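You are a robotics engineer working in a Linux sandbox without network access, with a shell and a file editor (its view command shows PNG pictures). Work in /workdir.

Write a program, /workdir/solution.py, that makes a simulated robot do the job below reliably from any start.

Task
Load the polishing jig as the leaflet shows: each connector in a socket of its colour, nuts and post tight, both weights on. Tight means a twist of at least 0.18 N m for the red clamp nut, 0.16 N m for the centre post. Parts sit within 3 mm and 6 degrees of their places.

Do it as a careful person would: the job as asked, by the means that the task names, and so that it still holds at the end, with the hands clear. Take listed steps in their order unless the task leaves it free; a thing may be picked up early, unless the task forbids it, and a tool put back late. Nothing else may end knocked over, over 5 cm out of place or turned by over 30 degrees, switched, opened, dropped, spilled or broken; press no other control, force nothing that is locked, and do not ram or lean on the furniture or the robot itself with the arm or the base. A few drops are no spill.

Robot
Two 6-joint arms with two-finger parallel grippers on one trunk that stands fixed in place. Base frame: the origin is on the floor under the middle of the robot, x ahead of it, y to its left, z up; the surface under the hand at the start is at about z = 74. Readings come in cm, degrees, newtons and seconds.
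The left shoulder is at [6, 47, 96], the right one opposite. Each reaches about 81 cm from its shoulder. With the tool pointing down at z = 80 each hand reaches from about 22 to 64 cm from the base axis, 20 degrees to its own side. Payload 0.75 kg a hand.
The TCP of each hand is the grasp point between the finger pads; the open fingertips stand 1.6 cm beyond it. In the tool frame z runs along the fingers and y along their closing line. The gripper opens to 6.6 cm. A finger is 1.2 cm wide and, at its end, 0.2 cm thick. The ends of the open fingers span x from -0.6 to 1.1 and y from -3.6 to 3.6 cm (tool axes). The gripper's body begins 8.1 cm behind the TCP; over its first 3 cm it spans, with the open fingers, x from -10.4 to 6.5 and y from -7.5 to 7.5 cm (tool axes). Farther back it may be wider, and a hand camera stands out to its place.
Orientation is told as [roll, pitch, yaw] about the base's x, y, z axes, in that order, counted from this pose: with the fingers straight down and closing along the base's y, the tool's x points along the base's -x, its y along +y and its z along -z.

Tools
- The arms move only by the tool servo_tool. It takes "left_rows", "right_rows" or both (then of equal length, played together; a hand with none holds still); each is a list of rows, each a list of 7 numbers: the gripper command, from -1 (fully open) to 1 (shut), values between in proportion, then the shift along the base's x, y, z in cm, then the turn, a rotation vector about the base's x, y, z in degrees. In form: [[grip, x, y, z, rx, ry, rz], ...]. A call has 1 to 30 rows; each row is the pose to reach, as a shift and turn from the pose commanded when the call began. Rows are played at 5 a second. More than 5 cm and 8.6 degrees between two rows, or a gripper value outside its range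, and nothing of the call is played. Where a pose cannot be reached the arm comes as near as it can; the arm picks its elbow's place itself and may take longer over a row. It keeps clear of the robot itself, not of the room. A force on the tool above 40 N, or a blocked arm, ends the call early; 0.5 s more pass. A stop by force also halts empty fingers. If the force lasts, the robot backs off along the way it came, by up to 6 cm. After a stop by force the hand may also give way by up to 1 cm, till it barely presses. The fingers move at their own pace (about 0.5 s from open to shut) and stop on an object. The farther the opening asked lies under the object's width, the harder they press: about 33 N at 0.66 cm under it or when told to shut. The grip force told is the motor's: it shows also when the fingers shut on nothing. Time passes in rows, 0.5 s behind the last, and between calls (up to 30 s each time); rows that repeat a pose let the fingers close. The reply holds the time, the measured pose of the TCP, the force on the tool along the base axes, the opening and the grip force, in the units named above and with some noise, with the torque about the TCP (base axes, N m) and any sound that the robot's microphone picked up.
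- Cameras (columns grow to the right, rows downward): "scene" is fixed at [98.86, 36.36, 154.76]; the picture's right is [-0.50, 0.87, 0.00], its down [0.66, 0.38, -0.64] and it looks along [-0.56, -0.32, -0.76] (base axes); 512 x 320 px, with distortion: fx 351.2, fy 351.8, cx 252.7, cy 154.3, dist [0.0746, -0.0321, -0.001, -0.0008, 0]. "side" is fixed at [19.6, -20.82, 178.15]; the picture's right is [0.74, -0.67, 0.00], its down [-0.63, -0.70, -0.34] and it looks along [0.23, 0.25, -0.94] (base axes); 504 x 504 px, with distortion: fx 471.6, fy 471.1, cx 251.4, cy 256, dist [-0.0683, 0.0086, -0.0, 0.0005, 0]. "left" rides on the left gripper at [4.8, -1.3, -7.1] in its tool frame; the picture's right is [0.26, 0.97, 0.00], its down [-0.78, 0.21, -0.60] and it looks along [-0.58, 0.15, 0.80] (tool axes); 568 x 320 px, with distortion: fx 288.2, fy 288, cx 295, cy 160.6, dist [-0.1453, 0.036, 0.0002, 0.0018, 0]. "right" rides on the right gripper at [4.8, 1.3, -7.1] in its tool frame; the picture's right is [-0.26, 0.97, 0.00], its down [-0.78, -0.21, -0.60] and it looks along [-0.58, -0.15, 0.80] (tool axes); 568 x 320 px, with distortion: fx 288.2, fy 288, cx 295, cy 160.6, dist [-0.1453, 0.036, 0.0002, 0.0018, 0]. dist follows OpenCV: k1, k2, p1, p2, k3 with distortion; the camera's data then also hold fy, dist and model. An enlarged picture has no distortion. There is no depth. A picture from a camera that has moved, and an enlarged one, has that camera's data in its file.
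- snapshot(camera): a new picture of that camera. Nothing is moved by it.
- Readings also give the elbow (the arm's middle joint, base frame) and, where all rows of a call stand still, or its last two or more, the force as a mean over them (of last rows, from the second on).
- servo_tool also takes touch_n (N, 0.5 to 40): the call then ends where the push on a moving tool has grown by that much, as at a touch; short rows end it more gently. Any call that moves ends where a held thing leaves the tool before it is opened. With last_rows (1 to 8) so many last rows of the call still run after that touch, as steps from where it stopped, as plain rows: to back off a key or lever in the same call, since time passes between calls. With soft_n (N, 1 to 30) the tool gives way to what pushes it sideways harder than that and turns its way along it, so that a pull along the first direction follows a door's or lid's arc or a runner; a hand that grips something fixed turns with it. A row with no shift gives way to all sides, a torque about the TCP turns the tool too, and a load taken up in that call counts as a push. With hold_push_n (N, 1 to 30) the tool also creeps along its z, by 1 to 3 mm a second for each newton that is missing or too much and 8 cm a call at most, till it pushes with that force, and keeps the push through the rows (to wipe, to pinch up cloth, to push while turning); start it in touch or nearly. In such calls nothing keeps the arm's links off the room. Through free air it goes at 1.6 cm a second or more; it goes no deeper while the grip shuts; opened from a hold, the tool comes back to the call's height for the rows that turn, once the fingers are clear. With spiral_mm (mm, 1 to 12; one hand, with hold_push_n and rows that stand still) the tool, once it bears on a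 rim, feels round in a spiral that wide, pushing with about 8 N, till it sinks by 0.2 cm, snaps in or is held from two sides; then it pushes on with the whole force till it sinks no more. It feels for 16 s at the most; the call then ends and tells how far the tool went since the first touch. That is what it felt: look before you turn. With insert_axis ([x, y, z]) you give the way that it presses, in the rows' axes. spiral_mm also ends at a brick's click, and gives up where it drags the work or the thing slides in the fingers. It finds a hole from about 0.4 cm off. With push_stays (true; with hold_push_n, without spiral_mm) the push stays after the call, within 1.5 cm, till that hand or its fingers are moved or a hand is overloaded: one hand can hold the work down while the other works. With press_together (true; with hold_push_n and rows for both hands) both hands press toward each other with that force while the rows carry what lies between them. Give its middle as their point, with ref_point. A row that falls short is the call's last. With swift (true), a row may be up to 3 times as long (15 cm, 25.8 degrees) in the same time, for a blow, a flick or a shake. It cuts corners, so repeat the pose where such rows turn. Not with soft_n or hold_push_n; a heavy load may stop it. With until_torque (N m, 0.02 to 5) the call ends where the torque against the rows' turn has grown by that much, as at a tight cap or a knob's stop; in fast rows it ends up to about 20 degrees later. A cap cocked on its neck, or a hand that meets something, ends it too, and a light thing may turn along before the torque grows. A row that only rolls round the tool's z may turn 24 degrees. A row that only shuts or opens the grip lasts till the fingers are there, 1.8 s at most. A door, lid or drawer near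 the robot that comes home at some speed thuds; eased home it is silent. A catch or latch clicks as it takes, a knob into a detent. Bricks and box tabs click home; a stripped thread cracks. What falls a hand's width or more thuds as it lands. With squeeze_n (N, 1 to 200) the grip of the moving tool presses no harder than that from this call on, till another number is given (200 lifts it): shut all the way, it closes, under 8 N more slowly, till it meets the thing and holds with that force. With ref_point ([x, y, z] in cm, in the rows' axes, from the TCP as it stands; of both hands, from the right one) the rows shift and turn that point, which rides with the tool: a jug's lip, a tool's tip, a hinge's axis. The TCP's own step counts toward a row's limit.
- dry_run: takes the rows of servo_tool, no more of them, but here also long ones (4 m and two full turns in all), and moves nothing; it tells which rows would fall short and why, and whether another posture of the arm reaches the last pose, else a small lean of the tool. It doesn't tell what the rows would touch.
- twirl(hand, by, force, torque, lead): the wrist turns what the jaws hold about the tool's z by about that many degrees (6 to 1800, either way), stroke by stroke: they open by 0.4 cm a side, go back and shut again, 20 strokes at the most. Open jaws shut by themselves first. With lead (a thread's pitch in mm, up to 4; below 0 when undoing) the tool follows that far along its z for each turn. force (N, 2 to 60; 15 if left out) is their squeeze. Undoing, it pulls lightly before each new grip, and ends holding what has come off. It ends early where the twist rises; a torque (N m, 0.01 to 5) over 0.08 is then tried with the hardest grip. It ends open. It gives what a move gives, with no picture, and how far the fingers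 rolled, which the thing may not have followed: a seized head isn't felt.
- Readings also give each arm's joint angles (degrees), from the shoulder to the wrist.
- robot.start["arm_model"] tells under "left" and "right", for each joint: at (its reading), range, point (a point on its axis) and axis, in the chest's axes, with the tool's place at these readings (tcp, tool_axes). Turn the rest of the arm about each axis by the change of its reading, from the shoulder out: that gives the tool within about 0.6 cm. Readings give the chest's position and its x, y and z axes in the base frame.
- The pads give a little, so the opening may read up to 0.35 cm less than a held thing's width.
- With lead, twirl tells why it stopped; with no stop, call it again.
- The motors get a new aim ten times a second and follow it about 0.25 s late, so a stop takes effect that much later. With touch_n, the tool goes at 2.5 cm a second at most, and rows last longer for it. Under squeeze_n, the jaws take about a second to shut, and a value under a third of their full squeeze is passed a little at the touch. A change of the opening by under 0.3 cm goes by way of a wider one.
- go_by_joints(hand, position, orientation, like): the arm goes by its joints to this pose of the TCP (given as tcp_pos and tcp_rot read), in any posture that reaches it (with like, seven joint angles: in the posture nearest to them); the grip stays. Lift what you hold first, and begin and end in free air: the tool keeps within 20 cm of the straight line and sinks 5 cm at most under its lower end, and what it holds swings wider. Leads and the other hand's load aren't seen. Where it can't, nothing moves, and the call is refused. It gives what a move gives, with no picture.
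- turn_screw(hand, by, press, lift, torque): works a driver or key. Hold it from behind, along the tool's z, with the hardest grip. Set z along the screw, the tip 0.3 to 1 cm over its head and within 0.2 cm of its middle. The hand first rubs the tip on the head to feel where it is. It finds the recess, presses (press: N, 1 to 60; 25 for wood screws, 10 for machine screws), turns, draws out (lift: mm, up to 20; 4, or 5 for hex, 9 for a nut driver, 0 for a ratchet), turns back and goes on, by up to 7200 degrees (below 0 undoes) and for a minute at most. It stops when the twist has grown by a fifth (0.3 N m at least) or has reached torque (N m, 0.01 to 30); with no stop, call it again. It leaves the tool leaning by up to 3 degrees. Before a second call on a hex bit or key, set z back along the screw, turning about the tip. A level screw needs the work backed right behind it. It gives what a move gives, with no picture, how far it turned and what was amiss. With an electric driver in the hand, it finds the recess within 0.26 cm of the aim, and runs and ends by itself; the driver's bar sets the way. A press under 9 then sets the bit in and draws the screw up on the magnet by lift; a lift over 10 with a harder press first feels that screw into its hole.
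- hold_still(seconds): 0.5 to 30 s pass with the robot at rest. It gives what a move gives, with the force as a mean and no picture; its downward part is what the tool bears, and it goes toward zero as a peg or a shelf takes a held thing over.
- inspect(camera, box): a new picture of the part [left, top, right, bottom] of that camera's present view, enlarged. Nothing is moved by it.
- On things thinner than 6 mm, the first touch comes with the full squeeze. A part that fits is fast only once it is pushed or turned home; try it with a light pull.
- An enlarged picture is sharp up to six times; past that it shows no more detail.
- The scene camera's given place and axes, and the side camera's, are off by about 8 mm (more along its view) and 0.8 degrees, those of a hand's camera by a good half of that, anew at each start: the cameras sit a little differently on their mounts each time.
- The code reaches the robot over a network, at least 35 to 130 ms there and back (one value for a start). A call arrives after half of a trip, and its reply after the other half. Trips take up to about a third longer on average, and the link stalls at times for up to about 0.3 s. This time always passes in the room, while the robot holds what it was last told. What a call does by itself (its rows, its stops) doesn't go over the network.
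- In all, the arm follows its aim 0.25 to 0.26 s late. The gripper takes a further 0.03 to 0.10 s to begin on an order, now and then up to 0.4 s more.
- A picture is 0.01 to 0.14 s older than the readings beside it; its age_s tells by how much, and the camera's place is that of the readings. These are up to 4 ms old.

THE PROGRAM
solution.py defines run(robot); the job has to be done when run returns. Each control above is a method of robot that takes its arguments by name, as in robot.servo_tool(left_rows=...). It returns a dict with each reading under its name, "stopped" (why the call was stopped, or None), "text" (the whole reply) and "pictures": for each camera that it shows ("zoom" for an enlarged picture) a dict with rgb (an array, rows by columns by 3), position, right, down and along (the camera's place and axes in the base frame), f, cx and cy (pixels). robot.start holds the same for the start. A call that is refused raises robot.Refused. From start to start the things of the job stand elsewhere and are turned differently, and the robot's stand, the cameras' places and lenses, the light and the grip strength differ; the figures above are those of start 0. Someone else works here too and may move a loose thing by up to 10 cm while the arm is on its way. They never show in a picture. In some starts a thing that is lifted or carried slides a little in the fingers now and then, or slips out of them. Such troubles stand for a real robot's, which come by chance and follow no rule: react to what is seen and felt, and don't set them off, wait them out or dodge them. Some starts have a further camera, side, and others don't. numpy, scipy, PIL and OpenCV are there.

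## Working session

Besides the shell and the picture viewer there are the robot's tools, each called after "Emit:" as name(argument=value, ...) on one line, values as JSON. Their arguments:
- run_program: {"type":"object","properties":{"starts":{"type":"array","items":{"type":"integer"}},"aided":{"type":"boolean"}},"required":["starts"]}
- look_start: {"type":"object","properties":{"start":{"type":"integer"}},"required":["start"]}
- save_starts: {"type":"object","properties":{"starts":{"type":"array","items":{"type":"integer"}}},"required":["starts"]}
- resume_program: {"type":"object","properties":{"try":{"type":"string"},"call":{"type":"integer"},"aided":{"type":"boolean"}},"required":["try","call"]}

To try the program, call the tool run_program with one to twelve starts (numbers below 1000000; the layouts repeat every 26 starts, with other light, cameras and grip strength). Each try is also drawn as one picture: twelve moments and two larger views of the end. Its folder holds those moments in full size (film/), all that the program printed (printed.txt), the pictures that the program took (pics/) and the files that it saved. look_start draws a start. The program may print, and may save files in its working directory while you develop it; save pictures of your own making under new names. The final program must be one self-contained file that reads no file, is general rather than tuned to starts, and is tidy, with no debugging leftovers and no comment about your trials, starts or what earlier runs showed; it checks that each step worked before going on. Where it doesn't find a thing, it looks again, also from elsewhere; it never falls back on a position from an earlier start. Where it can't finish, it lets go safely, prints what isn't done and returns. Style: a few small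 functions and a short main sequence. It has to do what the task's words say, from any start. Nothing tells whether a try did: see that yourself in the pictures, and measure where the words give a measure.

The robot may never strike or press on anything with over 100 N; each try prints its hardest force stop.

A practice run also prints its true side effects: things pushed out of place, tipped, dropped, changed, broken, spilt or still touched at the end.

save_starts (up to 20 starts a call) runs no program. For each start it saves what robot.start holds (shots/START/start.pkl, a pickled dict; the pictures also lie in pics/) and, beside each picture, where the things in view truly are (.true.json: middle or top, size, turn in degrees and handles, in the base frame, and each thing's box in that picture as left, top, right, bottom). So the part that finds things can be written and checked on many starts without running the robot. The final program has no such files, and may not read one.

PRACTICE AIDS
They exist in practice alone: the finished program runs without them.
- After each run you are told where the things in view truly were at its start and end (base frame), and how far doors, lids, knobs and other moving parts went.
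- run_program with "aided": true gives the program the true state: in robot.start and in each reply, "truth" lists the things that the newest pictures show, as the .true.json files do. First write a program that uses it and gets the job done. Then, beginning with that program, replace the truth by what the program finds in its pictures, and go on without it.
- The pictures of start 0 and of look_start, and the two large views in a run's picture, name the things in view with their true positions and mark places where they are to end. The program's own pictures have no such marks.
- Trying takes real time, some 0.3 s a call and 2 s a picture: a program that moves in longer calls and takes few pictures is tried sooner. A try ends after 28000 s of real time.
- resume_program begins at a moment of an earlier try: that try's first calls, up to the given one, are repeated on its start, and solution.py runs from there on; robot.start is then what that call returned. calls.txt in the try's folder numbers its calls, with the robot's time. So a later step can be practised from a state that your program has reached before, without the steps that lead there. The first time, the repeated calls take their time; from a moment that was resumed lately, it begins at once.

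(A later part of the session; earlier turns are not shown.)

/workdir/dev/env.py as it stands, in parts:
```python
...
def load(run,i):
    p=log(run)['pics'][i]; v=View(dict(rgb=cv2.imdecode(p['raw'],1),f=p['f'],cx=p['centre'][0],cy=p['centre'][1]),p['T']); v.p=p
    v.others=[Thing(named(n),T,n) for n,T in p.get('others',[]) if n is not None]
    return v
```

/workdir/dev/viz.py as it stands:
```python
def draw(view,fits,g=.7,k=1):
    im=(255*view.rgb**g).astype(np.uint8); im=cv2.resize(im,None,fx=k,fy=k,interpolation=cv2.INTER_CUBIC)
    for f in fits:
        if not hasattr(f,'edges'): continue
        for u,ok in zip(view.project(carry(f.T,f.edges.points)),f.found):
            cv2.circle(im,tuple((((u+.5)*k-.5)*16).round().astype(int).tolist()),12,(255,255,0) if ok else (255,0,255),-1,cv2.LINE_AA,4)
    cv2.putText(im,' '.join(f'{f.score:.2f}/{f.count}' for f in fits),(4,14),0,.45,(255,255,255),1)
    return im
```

```bash
cd /workdir && cat dev/hook.py dev/x2.py dev/e16.py dev/x1.py; cat mk.sh
```

```text
import pickle,time,os
np.set_printoptions(precision=2, suppress=True, linewidth=200)
LOG=[];PICS=[]
class Spy:
    def __init__(s,r): s.r=r; s.start=r.start; s.Refused=r.Refused; s.n=0
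    def __getattr__(s,k):
        f=getattr(s.r,k)
        def g(**kw):
            o=f(**kw); s.n+=1
            LOG.append(dict(call=k,kw=kw,o={a:b for a,b in o.items() if a!='pictures'}))
            return o
        return g
def dump(**kw): pickle.dump(dict(log=LOG,pics=PICS,**kw),open('log.pkl','wb'))
def note(view,shape,guess,doubt,others,f,t=None):
    im=(255*view.rgb**.8).astype(np.uint8)
    if hasattr(f,'edges'):
        for u,ok in zip(view.project(carry(f.T,f.edges.points)),f.found):
            cv2.circle(im,tuple((u*16).round().astype(int).tolist()),10,(255,255,0) if ok else (255,0,255),-1,cv2.LINE_AA,4)
    cv2.putText(im,f'{len(PICS)} c{len(LOG)} {f.score:.2f}/{f.count}',(4,14),0,.5,(255,255,255),1)
    PICS.append(dict(jpg=cv2.imencode('.jpg',im)[1],raw=cv2.imencode('.png',(view.rgb*255).round().astype(np.uint8))[1],T=view.T,f=view.f,centre=view.centre,guess=guess,doubt=doubt,shape=name_of(shape),others=[(name_of(t.shape),t.T) for t in others],fit=f.T,score=f.score,count=f.count,log=len(LOG)))
    print(f'    #{len(PICS)-1} c{len(LOG)} {name_of(shape)} {f.score:.2f}/{f.count}',gap(f.T,guess))
_find=find; DEPTH=[0]
def find(view,shape,guess,doubt,others=(),*a,**k):
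    DEPTH[0]+=1; f=_find(view,shape,guess,doubt,others,*a,**k); DEPTH[0]-=1
    if not DEPTH[0]: note(view,shape,guess,doubt,others,f)
    return f
_init=Fit.__init__
def _fit(s,view,shape,guess,doubt,others=(),*a,**k):
    _init(s,view,shape,guess,doubt,others,*a,**k)
    if not DEPTH[0]: note(view,shape,guess,doubt,others,s)
Fit.__init__=_fit
def snap(view):
    im=(255*view.rgb**.8).astype(np.uint8); cv2.putText(im,f'{len(PICS)} c{len(LOG)}',(4,14),0,.5,(255,255,255),1)
    PICS.append(dict(jpg=cv2.imencode('.jpg',im)[1],log=len(LOG)))

def name_of(shape):
    for k,v in {**SHAPES,'stand':STAND.shape}.items():
        if v is shape: return k
    return round(2*np.abs(shape.skin[np.abs(shape.skin[:,2]-TIP[2])<.02,1]).min(),2) if (np.abs(shape.skin[:,2]-TIP[2])<.02).any() else None

_ov=Overview.__init__
def _ovi(s,hand):
    _ov(s,hand); v=s.view; snap(v); PICS[-1].update(raw=cv2.imencode('.png',(v.rgb*255).round().astype(np.uint8))[1],T=v.T,f=v.f,centre=v.centre,shape='overview',tool=hand.tool,opening=hand.opening,side=hand.side); print(f'  #{len(PICS)-1} overview',hand.name,hand.tool[:3,3])
Overview.__init__=_ovi
START={}
KIND={'clamp bar':'bar','red clamp nut':'nut','centre post':'post','ring weight':'weight','blue stub connector':'blue','teal stub connector':'teal','beige stub connector':'beige','connector rack':'rack'}
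def run(robot):
    t=time.process_time()
    try: run1(Spy(robot))
    finally: dump(); print('cpu',round(time.process_time()-t))
def outside(robot,cam,P,half):
    c=Camera(type('R',(),dict(start=START or robot.start)),cam); c.robot=robot; r=c.take(c.T,np.array([P],float),half); snap(View(r))
def save(name,hands,things):
    pickle.dump(dict(n=len(LOG),hands=[{k:v for k,v in h.__dict__.items() if k in('aim','joints','opening','grip','heading','lags','doubt','mount','told_mount','hold','mounts','lessons')}|dict(errors=h.true.errors,held=things.index(h.held) if h.held else None,camera={k:v for k,v in h.camera.__dict__.items() if k!='robot'}) for h in hands],things=[(t.kind,t.T,things.index(t.base) if t.base else None) for t in things]),open(f'state_{name}.pkl','wb')); print('CHECKPOINT',name,len(LOG))
def restore(robot,path):
    START.update(pickle.load(open('/workdir/shots/%d/start.pkl'%(int(path.split('start')[1].split('/')[0])%26),'rb')))
    d=pickle.load(open(path,'rb')); hands=[]
    things=[STAND if k=='stand' else Thing(SHAPES[k],T,k) for k,T,b in d['things']]
    for t,(k,T,b) in zip(things,d['things']):
        if b is not None: t.rest_on(things[b])
    for name,v in zip(('left','right'),d['hands']):
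        h=Hand.__new__(Hand); h.robot,h.name,h.side=robot,name,1 if name=='right' else -1
        h.told,h.true,h.palm=Linkage(h.side),Linkage(h.side,v.pop('errors')),palm_shape(h.side)
        h.camera=Camera.__new__(Camera); h.camera.__dict__.update(v.pop('camera')); h.camera.robot=robot
        h.__dict__.update(v); h.held=None if h.held is None else things[h.held]; hands.append(h)
    return hands,things
def run1(robot):
    hands=[Hand(robot,h) for h in ('left','right')]
    for a in hands: a.swing(a.told.joints(parking(a)))
    jig=find_jig(hands); things=[STAND,jig]; print('JIG',gap(jig.T,np.eye(4))); save('jig',hands,things)
    print('missing',survey(hands,things,{'leaflet':1}))
    print('missing',survey(hands,things,{'rack':1,'nut rest':1,'post rest':1,'weight':2,'nut':3,'bar':3,'post':1,'blue':2,'teal':2,'beige':2}))
    for a in hands: study(a,jig,things,LOW_LOOKS,TABLE)
    save('survey',hands,things)
    print(' '*1500)
REC=[]; START={}
KIND={'clamp bar':'bar','red clamp nut':'nut','centre post':'post','ring weight':'weight','blue stub connector':'blue','teal stub connector':'teal','beige stub connector':'beige'}
def run(robot):
    try: run1(Spy(robot))
    finally: dump(rec=REC)
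def heading(a,P): return np.degrees(np.arctan2(P[1]+47*a.side,P[0]-6))
def lookpose(a,P,hd,th,far):
    T=spin(2,hd)@spin(1,-th)@DOWN; C=T@a.mount; T[:3,3]=P-C[:3,2]*far-C[:3,3]; return T
def park(a,things): travel(a,pose((36,-44*a.side,100))@DOWN,things)
def calibrate(a,jig,things):
    print('mount',a.find_mount(),a.mount[:3,3])
    P=jig.T[:3,3]; h0=heading(a,P)
    for dh,th,far,roll in ((0,0,24,0),(-40,15,24,0),(-35,10,18,0),(0,10,18,-30),(0,10,18,30),(35,10,18,0),(40,15,24,0),(0,20,20,0)):
        T=lookpose(a,P,h0+dh,th,far)@spin(2,roll)
        T=raised(T,max(0,84.5-T[2,3]))
        while a.true.room(T)<1: T=pose(-unit(np.r_[P[:2]-[6,-47*a.side],0]))@T
        while leeway(a,a.true.joints(T[None]),things)<2: T=raised(T,1)
        travel(a,T,things); a.study(jig,things)
    park(a,things)
def outside(robot,cam,P,half):
    c=Camera(type('R',(),dict(start=START or robot.start)),cam); c.robot=robot; r=c.take(c.T,np.array([P],float),half); snap(View(r))
def from_truth(robot,jx,jy):
    jig=Thing('jig',JIG,pose((jx,jy,PLATE_TOP)))
    th=[jig,Thing('leaflet',LEAFLET,pose((67,0,TABLE))),Thing('stand',STAND,pose((0,0,TABLE))),Thing('board',NUT_BOARD,pose((jx-6.5,jy-23.5,TABLE))@spin(2,90)),Thing('board',POST_BOARD,pose((jx+2.5,jy-18,TABLE)))]
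    for t in robot.start['truth']:
        k=KIND.get(t['name']) or {'connector rack':'rack'}.get(t['name'])
        if k:
            sh=SHAPES.get(k,RACK); th.append(Thing(k,sh,pose(t['centre'])@spin(2,t['yaw'])@spin(1,t['tilt'])@pose(-(sh.low+sh.high)/2)))
    return th
def save(name,hands,things):
    pickle.dump(dict(n=len(LOG),hands=[{k:v for k,v in h.__dict__.items() if k in('aim','joints','opening','grip','heading','lags','doubt','mount','told_mount','hold','mounts','lessons')}|dict(errors=h.true.errors,held=things.index(h.held) if h.held else None,camera={k:v for k,v in h.camera.__dict__.items() if k!='robot'}) for h in hands],things=[({k:v for k,v in t.__dict__.items() if k not in('shape','riders')},name_of(t.shape)) for t in things]),open(f'state_{name}.pkl','wb')); print('CHECKPOINT',name,len(LOG))
def restore(robot,path):
    START.update(pickle.load(open('/workdir/shots/%d/start.pkl'%(int(path.split('start')[1].split('/')[0])%26),'rb')))
    d=pickle.load(open(path,'rb')); things=[]; hands=[]
    for v,n in d['things']:
        t=Thing(v['kind'],SHAPES.get(n) or globals()[n],v['T']); t.__dict__.update(v); things.append(t)
    for name,v in zip(('left','right'),d['hands']):
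        h=Hand.__new__(Hand); h.robot,h.name,h.side=robot,name,1 if name=='right' else -1
        h.told,h.true,h.palm=Linkage(h.side),Linkage(h.side,v.pop('errors')),palm_shape(h.side)
        h.camera=Camera.__new__(Camera); h.camera.__dict__.update(v.pop('camera')); h.camera.robot=robot
        h.__dict__.update(v); h.held=None if h.held is None else things[h.held]; hands.append(h)
    return hands,things
def begin(robot,jx,jy):
    hands=[Hand(robot,h) for h in ('left','right')]; things=from_truth(robot,jx,jy)
    for a in hands: a.swing(a.told.joints(pose((36,-44*a.side,100))@DOWN))
    for a in hands: calibrate(a,things[0],things)
    return hands,things
def spot(a,t,doubt,things):
    f=a.sight(t,doubt,things)
    if f.score>.5: t.T=f.T
    return f
def pick(a,t,g,things,rack=None):
    w=GRIPS[t.kind].widths[g[0]]; G=lambda: tools_for(t,t.T)[g]
    travel(a,G()@BACK,things); set_jaws(a,gape(w))
    if rack:
        T0=rack.T; spot(a,rack,spread(.5,.5,.05,.2,.2,3)+a.unsure(rack.T),things)
        for k in things:
            if k.kind in PLASTIC and RACK.clearance(carry(inv(T0),k.T[None,:3,3]))[0]<.1: k.T=rack.T@inv(T0)@k.T
        spot(a,t,spread(.08,.08,.02,.5,.5,2),things)
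    else: spot(a,t,spread(.3,.3,.03,.3,.3,3)+a.unsure(t.T),things)
    glide(a,G()@pose((0,0,-2.5))); spot(a,t,spread(.05,.05,.02,.3,.3,1),things)
    glide(a,G(),.6); settle(a,G(),pose(TIP)); T0=a.tool
    set_jaws(a,0); print('  gripped',a.opening,w,gap(a.tool,T0),gap(T0,G()))
    hold=inv(a.tool)@t.T; hold[1,3]-=carry(hold,GRIPS[t.kind].point)[1]; a.held,a.hold=t,hold
    glide(a,raised(a.tool,3),.6); a.feel()
PECKS=[(0,0,0)]*2+[carry(spin(2,137.5*k),(.05*np.sqrt(k),0,0)) for k in range(1,11)]
def sink(a,goal,S):
    stalls=0; h=gap(a.tool@a.hold,goal@a.hold)[2]
    while stalls<2:
        a.trim(raised(goal,max(h-.35-.25*stalls,-.3-.2*stalls)),a.hold,FINE,pressing=True)
        e=gap(a.tool@a.hold,S); print('      ',e,a.aim-a.joints,a.reply[a.name+'_ft_force'])
        stalls=stalls+1 if h-e[2]<.1 else 0; h=e[2]
    return h
def lower(a,S,entry,things,ok=.3):
    goal=lambda h,o=(0,0,0): raised(pose(o)@S@inv(a.hold),h)
    travel(a,goal(entry+2)@pose((0,0,-4)),things); a.study(things[0],things); glide(a,goal(entry+1)); a.feel()
    for k,o in enumerate(PECKS):
        glide(a,goal(entry+.3,o),.6); settle(a,goal(entry+.2,o),a.hold); print('    peck',k,gap(a.tool@a.hold,S))
        if sink(a,goal(0,o),S)<ok: return True
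        if k%3==0: outside(a.robot,'scene',S[:3,3]+UP*1,4)
        glide(a,goal(entry+.7,o),.6)
        if k%3==1: a.feel()
def release(a,w,things):
    t=a.held; t.T=a.tool@a.hold; set_jaws(a,gape(w)); a.held=None; glide(a,a.tool@BACK)
    spot(a,t,spread(.15,.15,.3,2,2,2),things)
#!/bin/bash
cat src/*.py dev/hook.py "$@" > solution.py; python3 -m py_compile solution.py
```

View /workdir/start0/pics/000_scene.png

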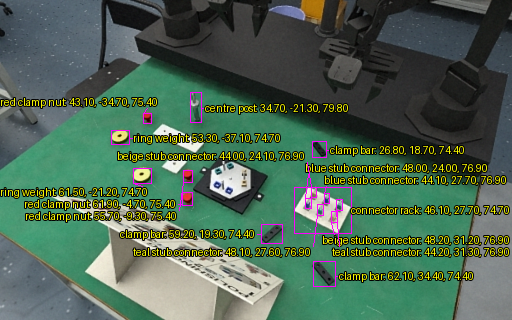

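```bash
cd /workdir && python3 ranges.py; cat ranges.py; cat dev/ev.py dev/show.py dev/env.py; ls runs | tail -8; ls runs/025_start0
```

```text
 0 n=16 rack (46,28,-92) bar (27,19) (62,34) (59,19) nut (62,-5) (43,-35) (56,-9) post (35,-21 z74.0) w (62,-21) (53,-37)  set() {0}
 1 n=16 rack (47,27,-90) bar (29,2) (68,28) (63,12) nut (64,-5) (53,-29) (39,-17) post (40,-4 z74.0) w (33,-29) (50,-36)  set() {0}
 2 n=16 rack  bar (60,22) (72,40) (61,36) nut (34,-23) (34,15) (54,-22) post (39,18 z74.0) w (36,-1) (61,-12)  {'jig plate'} {0, 180}
 3 n=16 rack (44,20,-77) bar (65,39) (69,27) (39,32) nut (42,5) (57,-10) (62,-9) post (55,-44 z74.0) w (67,-35) (48,-40)  set() {0}
 4 n=16 rack  bar (34,11) (32,5) (36,-5) nut (38,5) (52,-43) (36,-28) post (60,-20 z74.0) w (36,-20) (68,-37)  {'jig plate'} {0}
 5 n=16 rack (51,29,-84) bar (51,16) (42,16) (63,-8) nut (38,-28) (63,-40) (73,-21) post (37,1 z74.0) w (62,-30) (52,-34)  set() {0}
 6 n=16 rack  bar (48,27) (36,9) (54,-28) nut (32,-7) (39,-18) (61,-26) post (61,-16 z74.0) w (26,-28) (42,-46)  {'nut board'} {0}
 7 n=16 rack (48,25,-70) bar (66,27) (65,10) (40,1) nut (48,-26) (34,-27) (33,-9) post (58,-34 z74.0) w (61,-13) (55,-24)  set() {0}
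 8 n=16 rack  bar (41,26) (38,41) (62,12) nut (54,-29) (34,-27) (51,-39) post (37,-12 z74.0) w (62,-13) (68,-28)  {'nut board'} {0}
 9 n=16 rack (40,15,-114) bar (55,26) (35,-9) (64,19) nut (60,-24) (59,6) (58,-50) post (64,-9 z74.0) w (58,-37) (65,-46)  set() {0}
10 n=16 rack  bar (57,16) (63,23) (61,-17) nut (29,-10) (43,-29) (50,-26) post (31,-28 z74.0) w (62,-5) (56,-29)  {'jig plate'} {0}
11 n=16 rack  bar (67,21) (32,12) (61,-21) nut (62,4) (62,-30) (61,-1) post (58,9 z74.0) w (53,-38) (70,-50)  {'nut board'} {0}
12 n=16 rack  bar (56,50) (51,41) (71,34) nut (69,14) (42,11) (35,-26) post (69,-28 z74.0) w (58,-19) (36,1)  {'nut board'} {0}
13 n=16 rack (56,20,-78) bar (52,38) (42,-11) (35,18) nut (68,-29) (62,-28) (69,-38) post (44,-37 z74.0) w (36,-24) (67,-14)  set() {0}
14 n=16 rack  bar (60,33) (63,6) (63,-11) nut (45,-9) (57,-10) (38,-21) post (62,-17 z74.0) w (32,-27) (32,4)  {'nut board'} {0}
15 n=16 rack  bar (44,2) (43,-8) (67,-8) nut (62,5) (36,-17) (75,-50) post (60,-36 z74.0) w (67,-20) (50,-48)  {'jig plate'} {0}
16 n=16 rack  bar (48,24) (60,2) (62,-21) nut (53,-38) (61,-6) (43,-22) post (63,-13 z74.0) w (62,-30) (32,-23)  {'nut board'} {0}
17 n=16 rack  bar (62,18) (42,17) (50,35) nut (56,-42) (66,-16) (55,-21) post (41,0 z74.0) w (39,-13) (40,-26)  {'nut board'} {0, 156}
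18 n=16 rack  bar (33,6) (56,27) (63,-12) nut (51,-40) (32,-22) (31,-16) post (37,-2 z74.0) w (73,-35) (57,-36)  {'nut board'} {0}
19 n=16 rack (44,25,-84) bar (62,20) (40,14) (36,2) nut (63,-4) (28,-25) (58,-31) post (44,-43 z74.0) w (61,12) (51,-29)  set() {0}
20 n=16 rack  bar (39,15) (53,44) (36,5) nut (28,-25) (51,-31) (54,-24) post (60,-9 z74.0) w (54,-40) (63,-20)  {'jig plate'} {0}
21 n=16 rack (38,8,-81) bar (58,5) (50,17) (41,19) nut (65,-51) (52,-40) (54,-47) post (56,-20 z74.0) w (34,-8) (63,-42)  set() {0}
22 n=16 rack  bar (69,28) (41,26) (59,33) nut (61,-18) (53,-35) (43,-40) post (62,-5 z74.0) w (36,-31) (64,-25)  {'nut board'} {0}
23 n=16 rack (52,24,-93) bar (39,5) (61,36) (36,11) nut (37,-8) (35,-27) (55,-13) post (38,-16 z74.0) w (59,-24) (71,-21)  set() {0, 162}
24 n=16 rack  bar (36,17) (46,12) (64,9) nut (42,-42) (37,-16) (65,-20) post (35,-10 z74.0) w (58,-35) (66,-36)  {'nut board'} {0, 180}
25 n=16 rack  bar (62,31) (37,-1) (31,28) nut (63,2) (41,-21) (60,-14) post (61,-25 z74.0) w (62,-6) (69,-31)  {'jig plate'} {0}
{('red clamp nut', (2.6, 2.6, 2.9), (73.9, 77.6)), ('clamp bar', (5.6, 1.8, 0.8), (74.0, 74.8)), ('connector rack', (12.4, 9.0, 1.4), (74.0, 75.4)), ('blue stub connector', (1.0, 0.8, 4.6), (74.6, 79.2)), ('red clamp nut', (2.6, 2.6, 2.9), (73.8, 77.9)), ('centre post', (3.0, 3.0, 11.6), (74.0, 85.6)), ('jig plate', (12.9, 11.2, 5.1), (75.0, 80.1)), ('nut board', (16.4, 4.8, 1.3), (74.0, 75.3)), ('ring weight', (4.8, 4.8, 1.4), (74.0, 75.4)), ('beige stub connector', (1.0, 0.8, 4.6), (74.6, 79.2)), ('teal stub connector', (1.0, 0.8, 4.6), (74.6, 79.2)), ('red clamp nut', (2.6, 2.6, 2.9), (74.0, 76.9)), ('red clamp nut', (2.6, 2.6, 2.9), (74.6, 77.5))}
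import json,glob,numpy as np
def truth(s):
    T={}
    for f in glob.glob(f'shots/{s}/pics/*.true.json'):
        for t in json.load(open(f))['things']:
            T[(t['name'],tuple(t['centre']))]=t
    return list(T.values())
if __name__=='__main__':
  for s in range(26):
    T=truth(s)
    o=f'{s:2d} n={len(T)} '
    for n,k in [('connector rack','rack'),('clamp bar','bar'),('red clamp nut','nut'),('centre post','post'),('ring weight','w')]:
        o+=k+' '+' '.join(f"({t['centre'][0]:.0f},{t['centre'][1]:.0f}"+(f",{t['yaw']:.0f}" if k in('rack',) else '')+(f" z{t['foot_top_z'][0]}" if k=='post' else '')+")" for t in T if t['name']==n)+' '
    print(o, set(t['name'] for t in T)-{'connector rack','clamp bar','red clamp nut','centre post','ring weight','blue stub connector','teal stub connector','beige stub connector'}, set(t['tilt'] for t in T))
  print(set((t['name'],tuple(t['size']),tuple(t['foot_top_z'])) for s in range(26) for t in truth(s)))
exec(open('/workdir/dev/env.py').read())
from ranges import truth
JIGS=[(51,2),(51,2),(51,7),(56,2),(51,-8),(51,2),(51,-3),(51,-8),(51,2),(51,-8),(51,2),(51,-8),(56,7),(56,-3),(51,2),(56,-8),(51,-8),(56,-3),(51,-3),(51,2),(51,2),(51,-8),(51,-3),(56,2),(56,-3),(51,2)]
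KIND={'clamp bar':'bar','red clamp nut':'nut','centre post':'post','ring weight':'weight','blue stub connector':'blue','teal stub connector':'teal','beige stub connector':'beige','connector rack':'rack'}
for f in sorted(glob.glob(f'/workdir/runs/{sys.argv[1]}_*/state_survey.pkl')):
    s=int(f.split('start')[1].split('/')[0]); th=pickle.load(open(f,'rb'))['things']; J=next(T for k,T,b in th if k=='jig'); W=pose((*JIGS[s%26],PLATE_TOP))@inv(J)
    tr=log(f.split('/')[-2])['log']; tr=truth(s%26); o=f"{s} jig {gap(J,pose((*JIGS[s%26],PLATE_TOP)))[[0,1,5]].round(1)} n={len(th)} "
    for k,T,b in th:
        T=W@T
        if k in KIND.values():
            sh=SHAPES[k]; c=carry(T,(sh.low+sh.high)/2); t=min((t for t in tr if KIND.get(t['name'])==k),key=lambda t:norm(c-t['centre']),default=None)
            if t is None: o+=f' {k}?'; continue
            e=c-t['centre']; dt=tilt_of(T)-t['tilt']
            if norm(e)>.35 or abs(dt)>3 or t['tilt']>3: o+=f" {k}{c[:2].round()}{e.round(1)}t{tilt_of(T):.0f}/{t['tilt']:.0f}"
        elif k=='leaflet': o+=f" leaf{T[:3,3].round(1)}{heading_of(T[:,0]):.0f}"
    print(o)
import sys,pickle,cv2,numpy as np; sys.path.insert(0,'/workdir/dev'); from mont import mont
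d=pickle.load(open(f'/workdir/runs/{sys.argv[1]}/log.pkl','rb')); P=d['pics']; idx=eval(sys.argv[2]) if len(sys.argv)>2 else range(len(P))
cols=int(sys.argv[3]) if len(sys.argv)>3 else 4; w=min(568,1500//cols)
mont([cv2.imdecode(P[i]['jpg'],1) for i in idx if i<len(P)],cols,'/workdir/tmp/m.png',(w,int(w*.7)))
import sys,pickle,time,glob,os; sys.path.insert(0,'/workdir/dev'); sys.path.insert(0,'/workdir'); from mont import mont
if os.path.exists("/workdir/tmp/m.png"): os.remove("/workdir/tmp/m.png")
for f in sorted(glob.glob('/workdir/src/*.py'))+['/workdir/dev/viz.py']: exec(compile(open(f).read(),f,'exec'))
np.set_printoptions(precision=2, suppress=True, linewidth=200)
RUNS={}
def log(run):
    if run not in RUNS: RUNS[run]=pickle.load(open(f'/workdir/runs/{run}/log.pkl','rb'))
    return RUNS[run]
def named(n): return jaws(float(n)) if not isinstance(n,str) else SHAPES.get(n) or STAND.shape
def load(run,i):
    p=log(run)['pics'][i]; v=View(dict(rgb=cv2.imdecode(p['raw'],1),f=p['f'],cx=p['centre'][0],cy=p['centre'][1]),p['T']); v.p=p
    v.others=[Thing(named(n),T,n) for n,T in p.get('others',[]) if n is not None]
    return v
019_start0
020_start0
021_start0
022_start0
023_start0
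024_start0
025_start0
025_start17
calls.txt
film
film.png
log.pkl
pics
printed.txt
solution.py
state_jig.pkl
state_survey.pkl
```

```bash
cd /workdir && for i in 11 12 13 14 15; do echo "## e$i"; cat dev/e$i.py; done; grep -v "^    #" runs/023_start0/printed.txt | tail -40 | cut -c1-220
```

```text
## e11
def tq(a): return np.array(a.reply[a.name+'_torque'])
def run1(robot):
    hands,things=restore(robot,'/workdir/runs/019_start0/state_bars.pkl'); jig=things[0]
    p=next(t for t in things if t.kind=='nut' and abs(t.T[0,3]-43)<2); S=raised(jig.T@STATIONS['teal'],3.26)
    a,g,E=plan(hands,p,S,[t for t in things if t is not p]); print('nut',a.name,AZIMUTHS[g[0]],SLANTS[g[1]],E[:3,3])
    pick(a,p,g,things)
    c=grasp_costs(a,p,S,[t for t in things if t is not p])[:,g[1]]; print(c)
    lower(a,E,.64,things,ok=.7); outside(robot,'scene',S[:3,3]+UP*1.5,3); a.feel()
    save('nut',hands,things)
## e12
def tq(a): return np.array(a.reply[a.name+'_torque'])
def run1(robot):
    hands,things=restore(robot,'/workdir/runs/019_start0/state_bars.pkl'); jig=things[0]
    R=hands[1]; R.lessons=[]; R.true=Linkage(1); R.doubt=spread(*Linkage.SIGMAS); R.mount=R.told_mount
    for t in things:
        if t.kind=='bar': t.T=t.T
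    calibrate(R,jig,things)
    p=next(t for t in things if t.kind=='nut' and abs(t.T[0,3]-43)<2); S=raised(jig.T@STATIONS['teal'],3.26)
    a,g,E=plan(hands,p,S,[t for t in things if t is not p]); print('nut',a.name,AZIMUTHS[g[0]],SLANTS[g[1]],E[:3,3])
    pick(a,p,g,things)
    lower(a,E,.64,things,ok=.7); outside(robot,'scene',S[:3,3]+UP*1.5,3); a.feel()
    save('nut',hands,things)
    for h in hands:
        c=grasp_costs(h,p,S,[t for t in things if t is not p])
        for k in range(len(SLANTS)):
            if np.isfinite(c[:,k]).any(): print(h.name,SLANTS[k],' '.join('  . ' if not np.isfinite(x) else f'{x:4.1f}' for x in c[:,k]))
## e13
def tq(a): return np.array(a.reply[a.name+'_torque'])
def ff(a): return np.array(a.reply[a.name+'_ft_force'])
def run1(robot):
    hands,things=restore(robot,'/workdir/runs/021_start0/state_nut.pkl'); jig=things[0]; L,a=hands; p=a.held
    S=raised(jig.T@STATIONS['teal'],3.26); N=a.tool@a.hold
    base=inv(pose(N[:3,3]))@a.tool
    az0=np.degrees(np.arctan2(a.tool[1,2],a.tool[0,2])); print('az',az0)
    C=pose(N[:3,3]); G=spin(2,-az0)@base
    at=lambda az,dz=0: raised(C@spin(2,az)@G,dz)
    def turn(a0,a1,dz,rep=True):
        o=''
        for b0,b1 in zip(np.linspace(a0,a1,4),np.linspace(a0,a1,4)[1:]):
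            r=a.follow(a.true.joints(np.array([at(x,dz) for x in np.linspace(b0,b1,5)[1:]])))
            e=gap(a.tool@inv(G),C@spin(2,b1))
            if rep: print('   ',round(b1),r,e,'tq',tq(a),'F',ff(a),'lag',a.aim-a.joints,a.opening)
    turn(az0,20,-.1); print(a.reply['text'])
    dz=0
    for k in range(8):
        set_jaws(a,gape(2.56)); a.held=None
        turn(20,78,dz,False); settle(a,at(78,dz),pose(TIP))
        f=a.sight(p,spread(.05,.05,.2,.5,.5,1),things); print('stroke',k,gap(f.T,S)); dz=f.T[2,3]-N[2,3]; p.T=f.T
        set_jaws(a,0); turn(78,20,dz-.03)
    save('s8',hands,things)
## e14
def tq(a): return np.array(a.reply[a.name+'_torque'])
def ff(a): return np.array(a.reply[a.name+'_ft_force'])
def run1(robot):
    hands,things=restore(robot,'/workdir/runs/022_start0/state_s8.pkl'); jig=things[0]; L,a=hands
    p=min((t for t in things if t.kind=='nut'),key=lambda t:norm(t.T[:2,3]-[49,-1.3]))
    S=raised(jig.T@STATIONS['teal'],3.26); C=pose(p.T[:3,3]); G=GRIPS['nut'].poses[0,list(SLANTS).index(30)]
    at=lambda az,dz=0: raised(C@spin(2,az)@G,dz)
    print([ (z,round(float(a.true.room(at(z))),1)) for z in range(-30,150,10)])
    A0,A1=105,-5
    def turn(a0,a1,dz,pace=6,**o):
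        return a.follow(a.true.joints(np.array([at(a0+(a1-a0)*s,dz) for s in np.linspace(0,1,int(abs(a1-a0)/pace)+2)[1:]])),**o)
    az=lambda: np.degrees(np.arctan2(a.tool[1,2],a.tool[0,2]))
    set_jaws(a,gape(2.56)); glide(a,at(20,.1)); dz=0
    for k in range(20):
        set_jaws(a,gape(2.56)); turn(az(),A0,dz+.1); settle(a,at(A0,dz+.1),pose(TIP))
        f=a.sight(p,spread(.05,.05,.1,.5,.5,1),things); dz=f.T[2,3]-C[2,3]; p.T=f.T
        if f.T[2,3]-S[2,3]<.08: save('near',hands,things); break
        set_jaws(a,0); r=turn(A0,A1,dz,until_torque=.2); print('stroke',k,gap(f.T,S)[:3],r,round(az()),tq(a),ff(a),a.opening)
    for k in range(6):
        set_jaws(a,0); print('closed',tq(a))
        for b in np.arange(A0,A1,-5):
            r=turn(b,b-5,dz,2); print('  ',b-5,r,f'{az():.1f}',tq(a),a.opening,[l for l in a.reply['text'].split('\n') if 'ound' in l or 'heard' in l])
        set_jaws(a,gape(2.56)); turn(az(),A0,dz+.1); settle(a,at(A0,dz+.1),pose(TIP))
        f=a.sight(p,spread(.05,.05,.1,.5,.5,1),things); dz=f.T[2,3]-C[2,3]; p.T=f.T; print('slow',k,gap(f.T,S)[:3])
## e15
def tq(a): return np.array(a.reply[a.name+'_torque'])
def sink(a,goal,S):
    stalls=0; h=gap(a.tool@a.hold,goal@a.hold)[2]
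    while stalls<2:
        a.trim(raised(goal,max(h-.35-.25*stalls,-.3-.2*stalls)),a.hold,FINE,pressing=True)
        e=gap(a.tool@a.hold,S)
        stalls=stalls+1 if h-e[2]<.1 else 0; h=e[2]
    return e
def probe(a,S,entry,offs):
    goal=lambda h,o=(0,0,0): raised(pose(o)@S@inv(a.hold),h)
    for o in offs:
        glide(a,raised(a.tool,.8),.6); f=a.feel(); glide(a,goal(entry+.3,o),.6); settle(a,goal(entry+.2,o),a.hold); e0=gap(a.tool@a.hold,S)
        print('peck',o,e0[:3],'->',sink(a,goal(0,o),S),f'{f.score:.2f}')
def run1(robot):
    hands,things=restore(robot,'/workdir/runs/021_start0/state_nut.pkl'); jig=things[0]; L,a=hands; p=a.held
    S=raised(jig.T@STATIONS['teal'],3.26); E=a.tool@a.hold; E=pose(S[:3,3])@spin(2,np.degrees(np.arctan2(E[1,0],E[0,0])))
    probe(a,E,.64,[(.45,0,0),(.3,0,0),(.2,0,0),(0,.3,0),(0,.2,0),(0,-.2,0),(-.2,0,0),(0,0,0)])
    release(a,2.56,things); save('nut',hands,things)
    p=next(t for t in things if t.kind=='post'); b,g,E=plan(hands,p,jig.T,[t for t in things if t is not p]); print('post',b.name,AZIMUTHS[g[0]],SLANTS[g[1]],E[:3,3])
    if b is not a: park(a,things)
    a=b; pick(a,p,g,things)
    goal=lambda h: raised(E@inv(a.hold),h)
    travel(a,goal(7),things); a.study(jig,things); glide(a,goal(1.5)); save('posthover',hands,things)
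    probe(a,E,.5,[(.5,0,0),(.3,0,0),(0,.3,0),(0,-.3,0),(-.3,0,0),(0,0,0)]); outside(robot,'scene',E[:3,3]+UP*4,6)
    save('post',hands,things)
   65 None 64.8 [-0.07  0.18  0.41] 2.43 []
   60 None 59.7 [-0.01  0.2   0.32] 2.46 []
   55 None 55.0 [-0.03  0.22  0.19] 2.46 []
   50 None 50.0 [-0.04  0.14  0.19] 2.43 []
   45 None 45.2 [ 0.11 -0.03  0.27] 2.43 []
   40 None 40.0 [-0.02  0.13  0.37] 2.43 []
   35 None 35.0 [0.11 0.05 0.34] 2.46 []
   30 None 30.0 [-0.04 -0.11  0.25] 2.46 []
   25 None 24.8 [0.06 0.07 0.22] 2.43 []
   20 None 20.7 [ 0.08 -0.03  0.33] 2.43 []
   15 None 15.6 [ 0.04 -0.06  0.37] 2.43 []
   10 None 10.4 [ 0.09 -0.07  0.26] 2.43 []
   5 None 5.3 [0.11 0.02 0.29] 2.43 []
   0 None 0.3 [ 0.14 -0.08  0.24] 2.43 []
   -5 None -4.8 [ 0.19 -0.05  0.35] 2.43 []
slow 4 [-0.04  0.14 -0.03]
closed [-0.19  0.13  0.1 ]
   100 None 99.9 [-0.03  0.13  0.35] 2.46 []
   95 None 95.6 [-0.04  0.14  0.32] 2.46 []
   90 None 90.5 [-0.09  0.06  0.21] 2.43 []
   85 None 85.8 [-0.03  0.1   0.3 ] 2.43 []
   80 None 80.3 [-0.05  0.13  0.41] 2.43 []
   75 None 74.9 [0.01 0.25 0.36] 2.43 []
   70 None 69.8 [-0.09  0.13  0.26] 2.46 []
   65 None 64.9 [-0.03  0.15  0.15] 2.43 []
   60 None 60.2 [-0.04  0.16  0.32] 2.43 []
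   55 None 54.6 [0.01 0.26 0.37] 2.43 []
   50 None 49.9 [ 0.19 -0.12  0.23] 2.46 []
   45 None 45.5 [-0.09 -0.01  0.21] 2.43 []
   40 None 40.5 [ 0.02 -0.18  0.16] 2.43 []
   35 None 35.2 [ 0.16 -0.01  0.34] 2.43 []
   30 None 30.4 [-0.01 -0.09  0.35] 2.43 []
   25 None 25.7 [-0.03 -0.07  0.32] 2.46 []
   20 None 20.2 [-0.04 -0.12  0.13] 2.43 []
   15 None 15.1 [0.09 0.01 0.31] 2.43 []
   10 None 10.2 [ 0.15 -0.02  0.41] 2.43 []
   5 None 5.9 [ 0.04 -0.11  0.43] 2.43 []
   0 None 0.8 [ 0.05 -0.09  0.34] 2.46 []
   -5 None -4.3 [ 0.14 -0.03  0.2 ] 2.43 []
slow 5 [-0.02  0.14 -0.02]
```

```bash
cd /workdir && grep -v "^    #" runs/023_start0/printed.txt | head -50 | cut -c1-200; tail -30 runs/023_start0/calls.txt | cut -c1-150 | head -5; python3 - <<'E'
import pickle
d=pickle.load(open('runs/023_start0/log.pkl','rb'))['log']
print(d[-5]['o']['text']); print(d[-5]['o'].keys())
E
```

```text
[(-30, -5.2), (-20, -0.7), (-10, 9.0), (0, 14.0), (10, 17.5), (20, 20.0), (30, 21.6), (40, 22.4), (50, 22.4), (60, 21.7), (70, 20.1), (80, 17.7), (90, 14.3), (100, 9.5), (110, 0.9), (120, -5.2), (130,
stroke 0 [0.04 0.17 0.36] None -4 [0.19 0.02 0.08] [-6.  -9.8  1.1] 2.43
stroke 1 [0.04 0.12 0.3 ] None -4 [-0.02 -0.03  0.04] [ -7.3 -10.8   2. ] 2.43
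stroke 2 [0.02 0.19 0.31] None -5 [0.1  0.11 0.09] [-3.6 -7.8  0. ] 2.43
stroke 3 [-0.01  0.14  0.26] None -4 [0.17 0.06 0.06] [ -9.4 -11.    2.4] 2.43
stroke 4 [0.02 0.18 0.25] None -5 [0.27 0.01 0.04] [-6.9 -9.7  0.4] 2.43
stroke 5 [-0.01  0.14  0.2 ] None -4 [0.13 0.07 0.09] [-6.4 -9.   1.4] 2.43
stroke 6 [0.02 0.14 0.16] None -4 [0.07 0.08 0.09] [-5.8 -8.7  3. ] 2.46
stroke 7 [-0.01  0.17  0.16] None -5 [ 0.23 -0.04  0.03] [ -8.3 -11.6   2.4] 2.46
stroke 8 [0.06 0.17 0.13] None -4 [ 0.16 -0.01  0.07] [ -6.3 -10.    2.1] 2.46
CHECKPOINT near 71
closed [-0.08  0.03  0.05]
   100 None 100.2 [0.03 0.   0.08] 2.43 []
   95 None 95.0 [-0.09  0.25  0.07] 2.43 []
   90 None 90.3 [0.   0.01 0.08] 2.43 []
   85 None 85.1 [-0.14  0.25  0.06] 2.43 []
   80 None 80.3 [-0.24  0.13  0.11] 2.43 []
   75 None 75.2 [-0.19  0.19  0.09] 2.43 []
   70 None 70.7 [-0.15  0.07  0.07] 2.43 []
   65 None 64.9 [0.   0.31 0.03] 2.43 []
   60 None 59.9 [-0.1   0.27  0.08] 2.43 []
   55 None 55.2 [-0.08  0.1   0.03] 2.43 []
   50 None 49.9 [-0.09  0.21  0.02] 2.43 []
   45 None 44.7 [ 0.12  0.07 -0.01] 2.43 []
   40 None 40.2 [-0.02 -0.11  0.04] 2.43 []
   35 None 34.9 [0.11 0.03 0.03] 2.43 []
   30 None 30.1 [ 0.19 -0.06  0.08] 2.43 []
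   25 None 25.4 [ 0.09 -0.16  0.09] 2.43 []
   20 None 20.0 [0.24 0.01 0.08] 2.43 []
   15 None 15.3 [ 0.09 -0.1   0.08] 2.43 []
   10 None 10.7 [-0.08 -0.03  0.06] 2.43 []
   5 None 5.5 [-0.05 -0.09  0.05] 2.43 []
   0 None 0.5 [ 0.02 -0.1   0.06] 2.43 []
   -5 None -4.3 [ 0.07 -0.11  0.08] 2.43 []
slow 0 [0.06 0.18 0.06]
closed [-0.21  0.09  0.07]
   100 None 99.9 [-0.2   0.27  0.06] 2.43 []
   95 None 95.1 [0.03 0.16 0.12] 2.43 []
   90 None 90.7 [-0.21  0.11  0.1 ] 2.43 []
   85 None 85.3 [-0.21  0.19  0.08] 2.43 []
   80 None 80.2 [-0.18  0.25  0.13] 2.43 []
   75 None 75.3 [-0.21  0.12  0.08] 2.43 []
   70 None 70.8 [-0.13  0.03  0.09] 2.43 []
   65 None 65.3 [-0.12  0.28  0.07] 2.43 []
   60 None 60.6 [-0.24  0.1   0.05] 2.43 []
   55 None 55.1 [-0.14  0.26  0.08] 2.43 []
   50 None 49.9 [-0.03  0.05  0.04] 2.43 []
   45 None 45.2 [-0.07  0.14  0.03] 2.43 []
   40 None 39.6 [0.19 0.06 0.01] 2.43 []
   35 None 35.1 [-0.05  0.02  0.06] 2.43 []
681 987.0 s servo_tool
682 988.2 s servo_tool
683 989.4 s servo_tool
684 990.6 s servo_tool
685 991.9 s servo_tool
time_s: 1020.3
left_tcp_pos: [35.67, 44.01, 100.74]
left_tcp_rot: [0.5, -4.4, 0.4]
left_ft_force: [-0.5, 0.7, 0.6]
left_torque: [0.0, -0.04, 0.01]
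left_opening: 3.12
left_finger_force: 0.0
left_joint angles: [6.4, -13.3, 0.0, 114.6, -1.0, 74.4, 7.0]
left_elbow: [4.9, 47.09, 126.59]
right_tcp_pos: [49.2, -1.65, 83.16]
right_tcp_rot: [4.3, -27.1, 103.1]
right_ft_force: [4.0, 3.6, 0.6]
right_torque: [-0.03, 0.09, 0.06]
right_opening: 3.84
right_finger_force: 0.1
right_joint angles: [38.3, 64.3, 0.0, 31.0, 26.9, 78.1, -70.0]
right_elbow: [29.19, -28.69, 103.59]
right joints allow a turn about the tool's z of: [240.0, -100.0]
chest position: [-0.01, 0.02, 96.0]
chest axes: [[1.0, 0.0, 0.0], [0.0, 1.0, 0.0], [0.0, 0.0, 1.0]]
dict_keys(['stopped', 'text', 'time_s', 'left_tcp_pos', 'left_tcp_rot', 'left_ft_force', 'left_torque', 'left_opening', 'left_finger_force', 'left_joint angles', 'left_elbow', 'right_tcp_pos', 'right_tcp_rot', 'right_ft_force', 'right_torque', 'right_opening', 'right_finger_force', 'right_joint angles', 'right_elbow', "right joints allow a turn about the tool's z of", 'chest position', 'chest axes', 'truth'])
```

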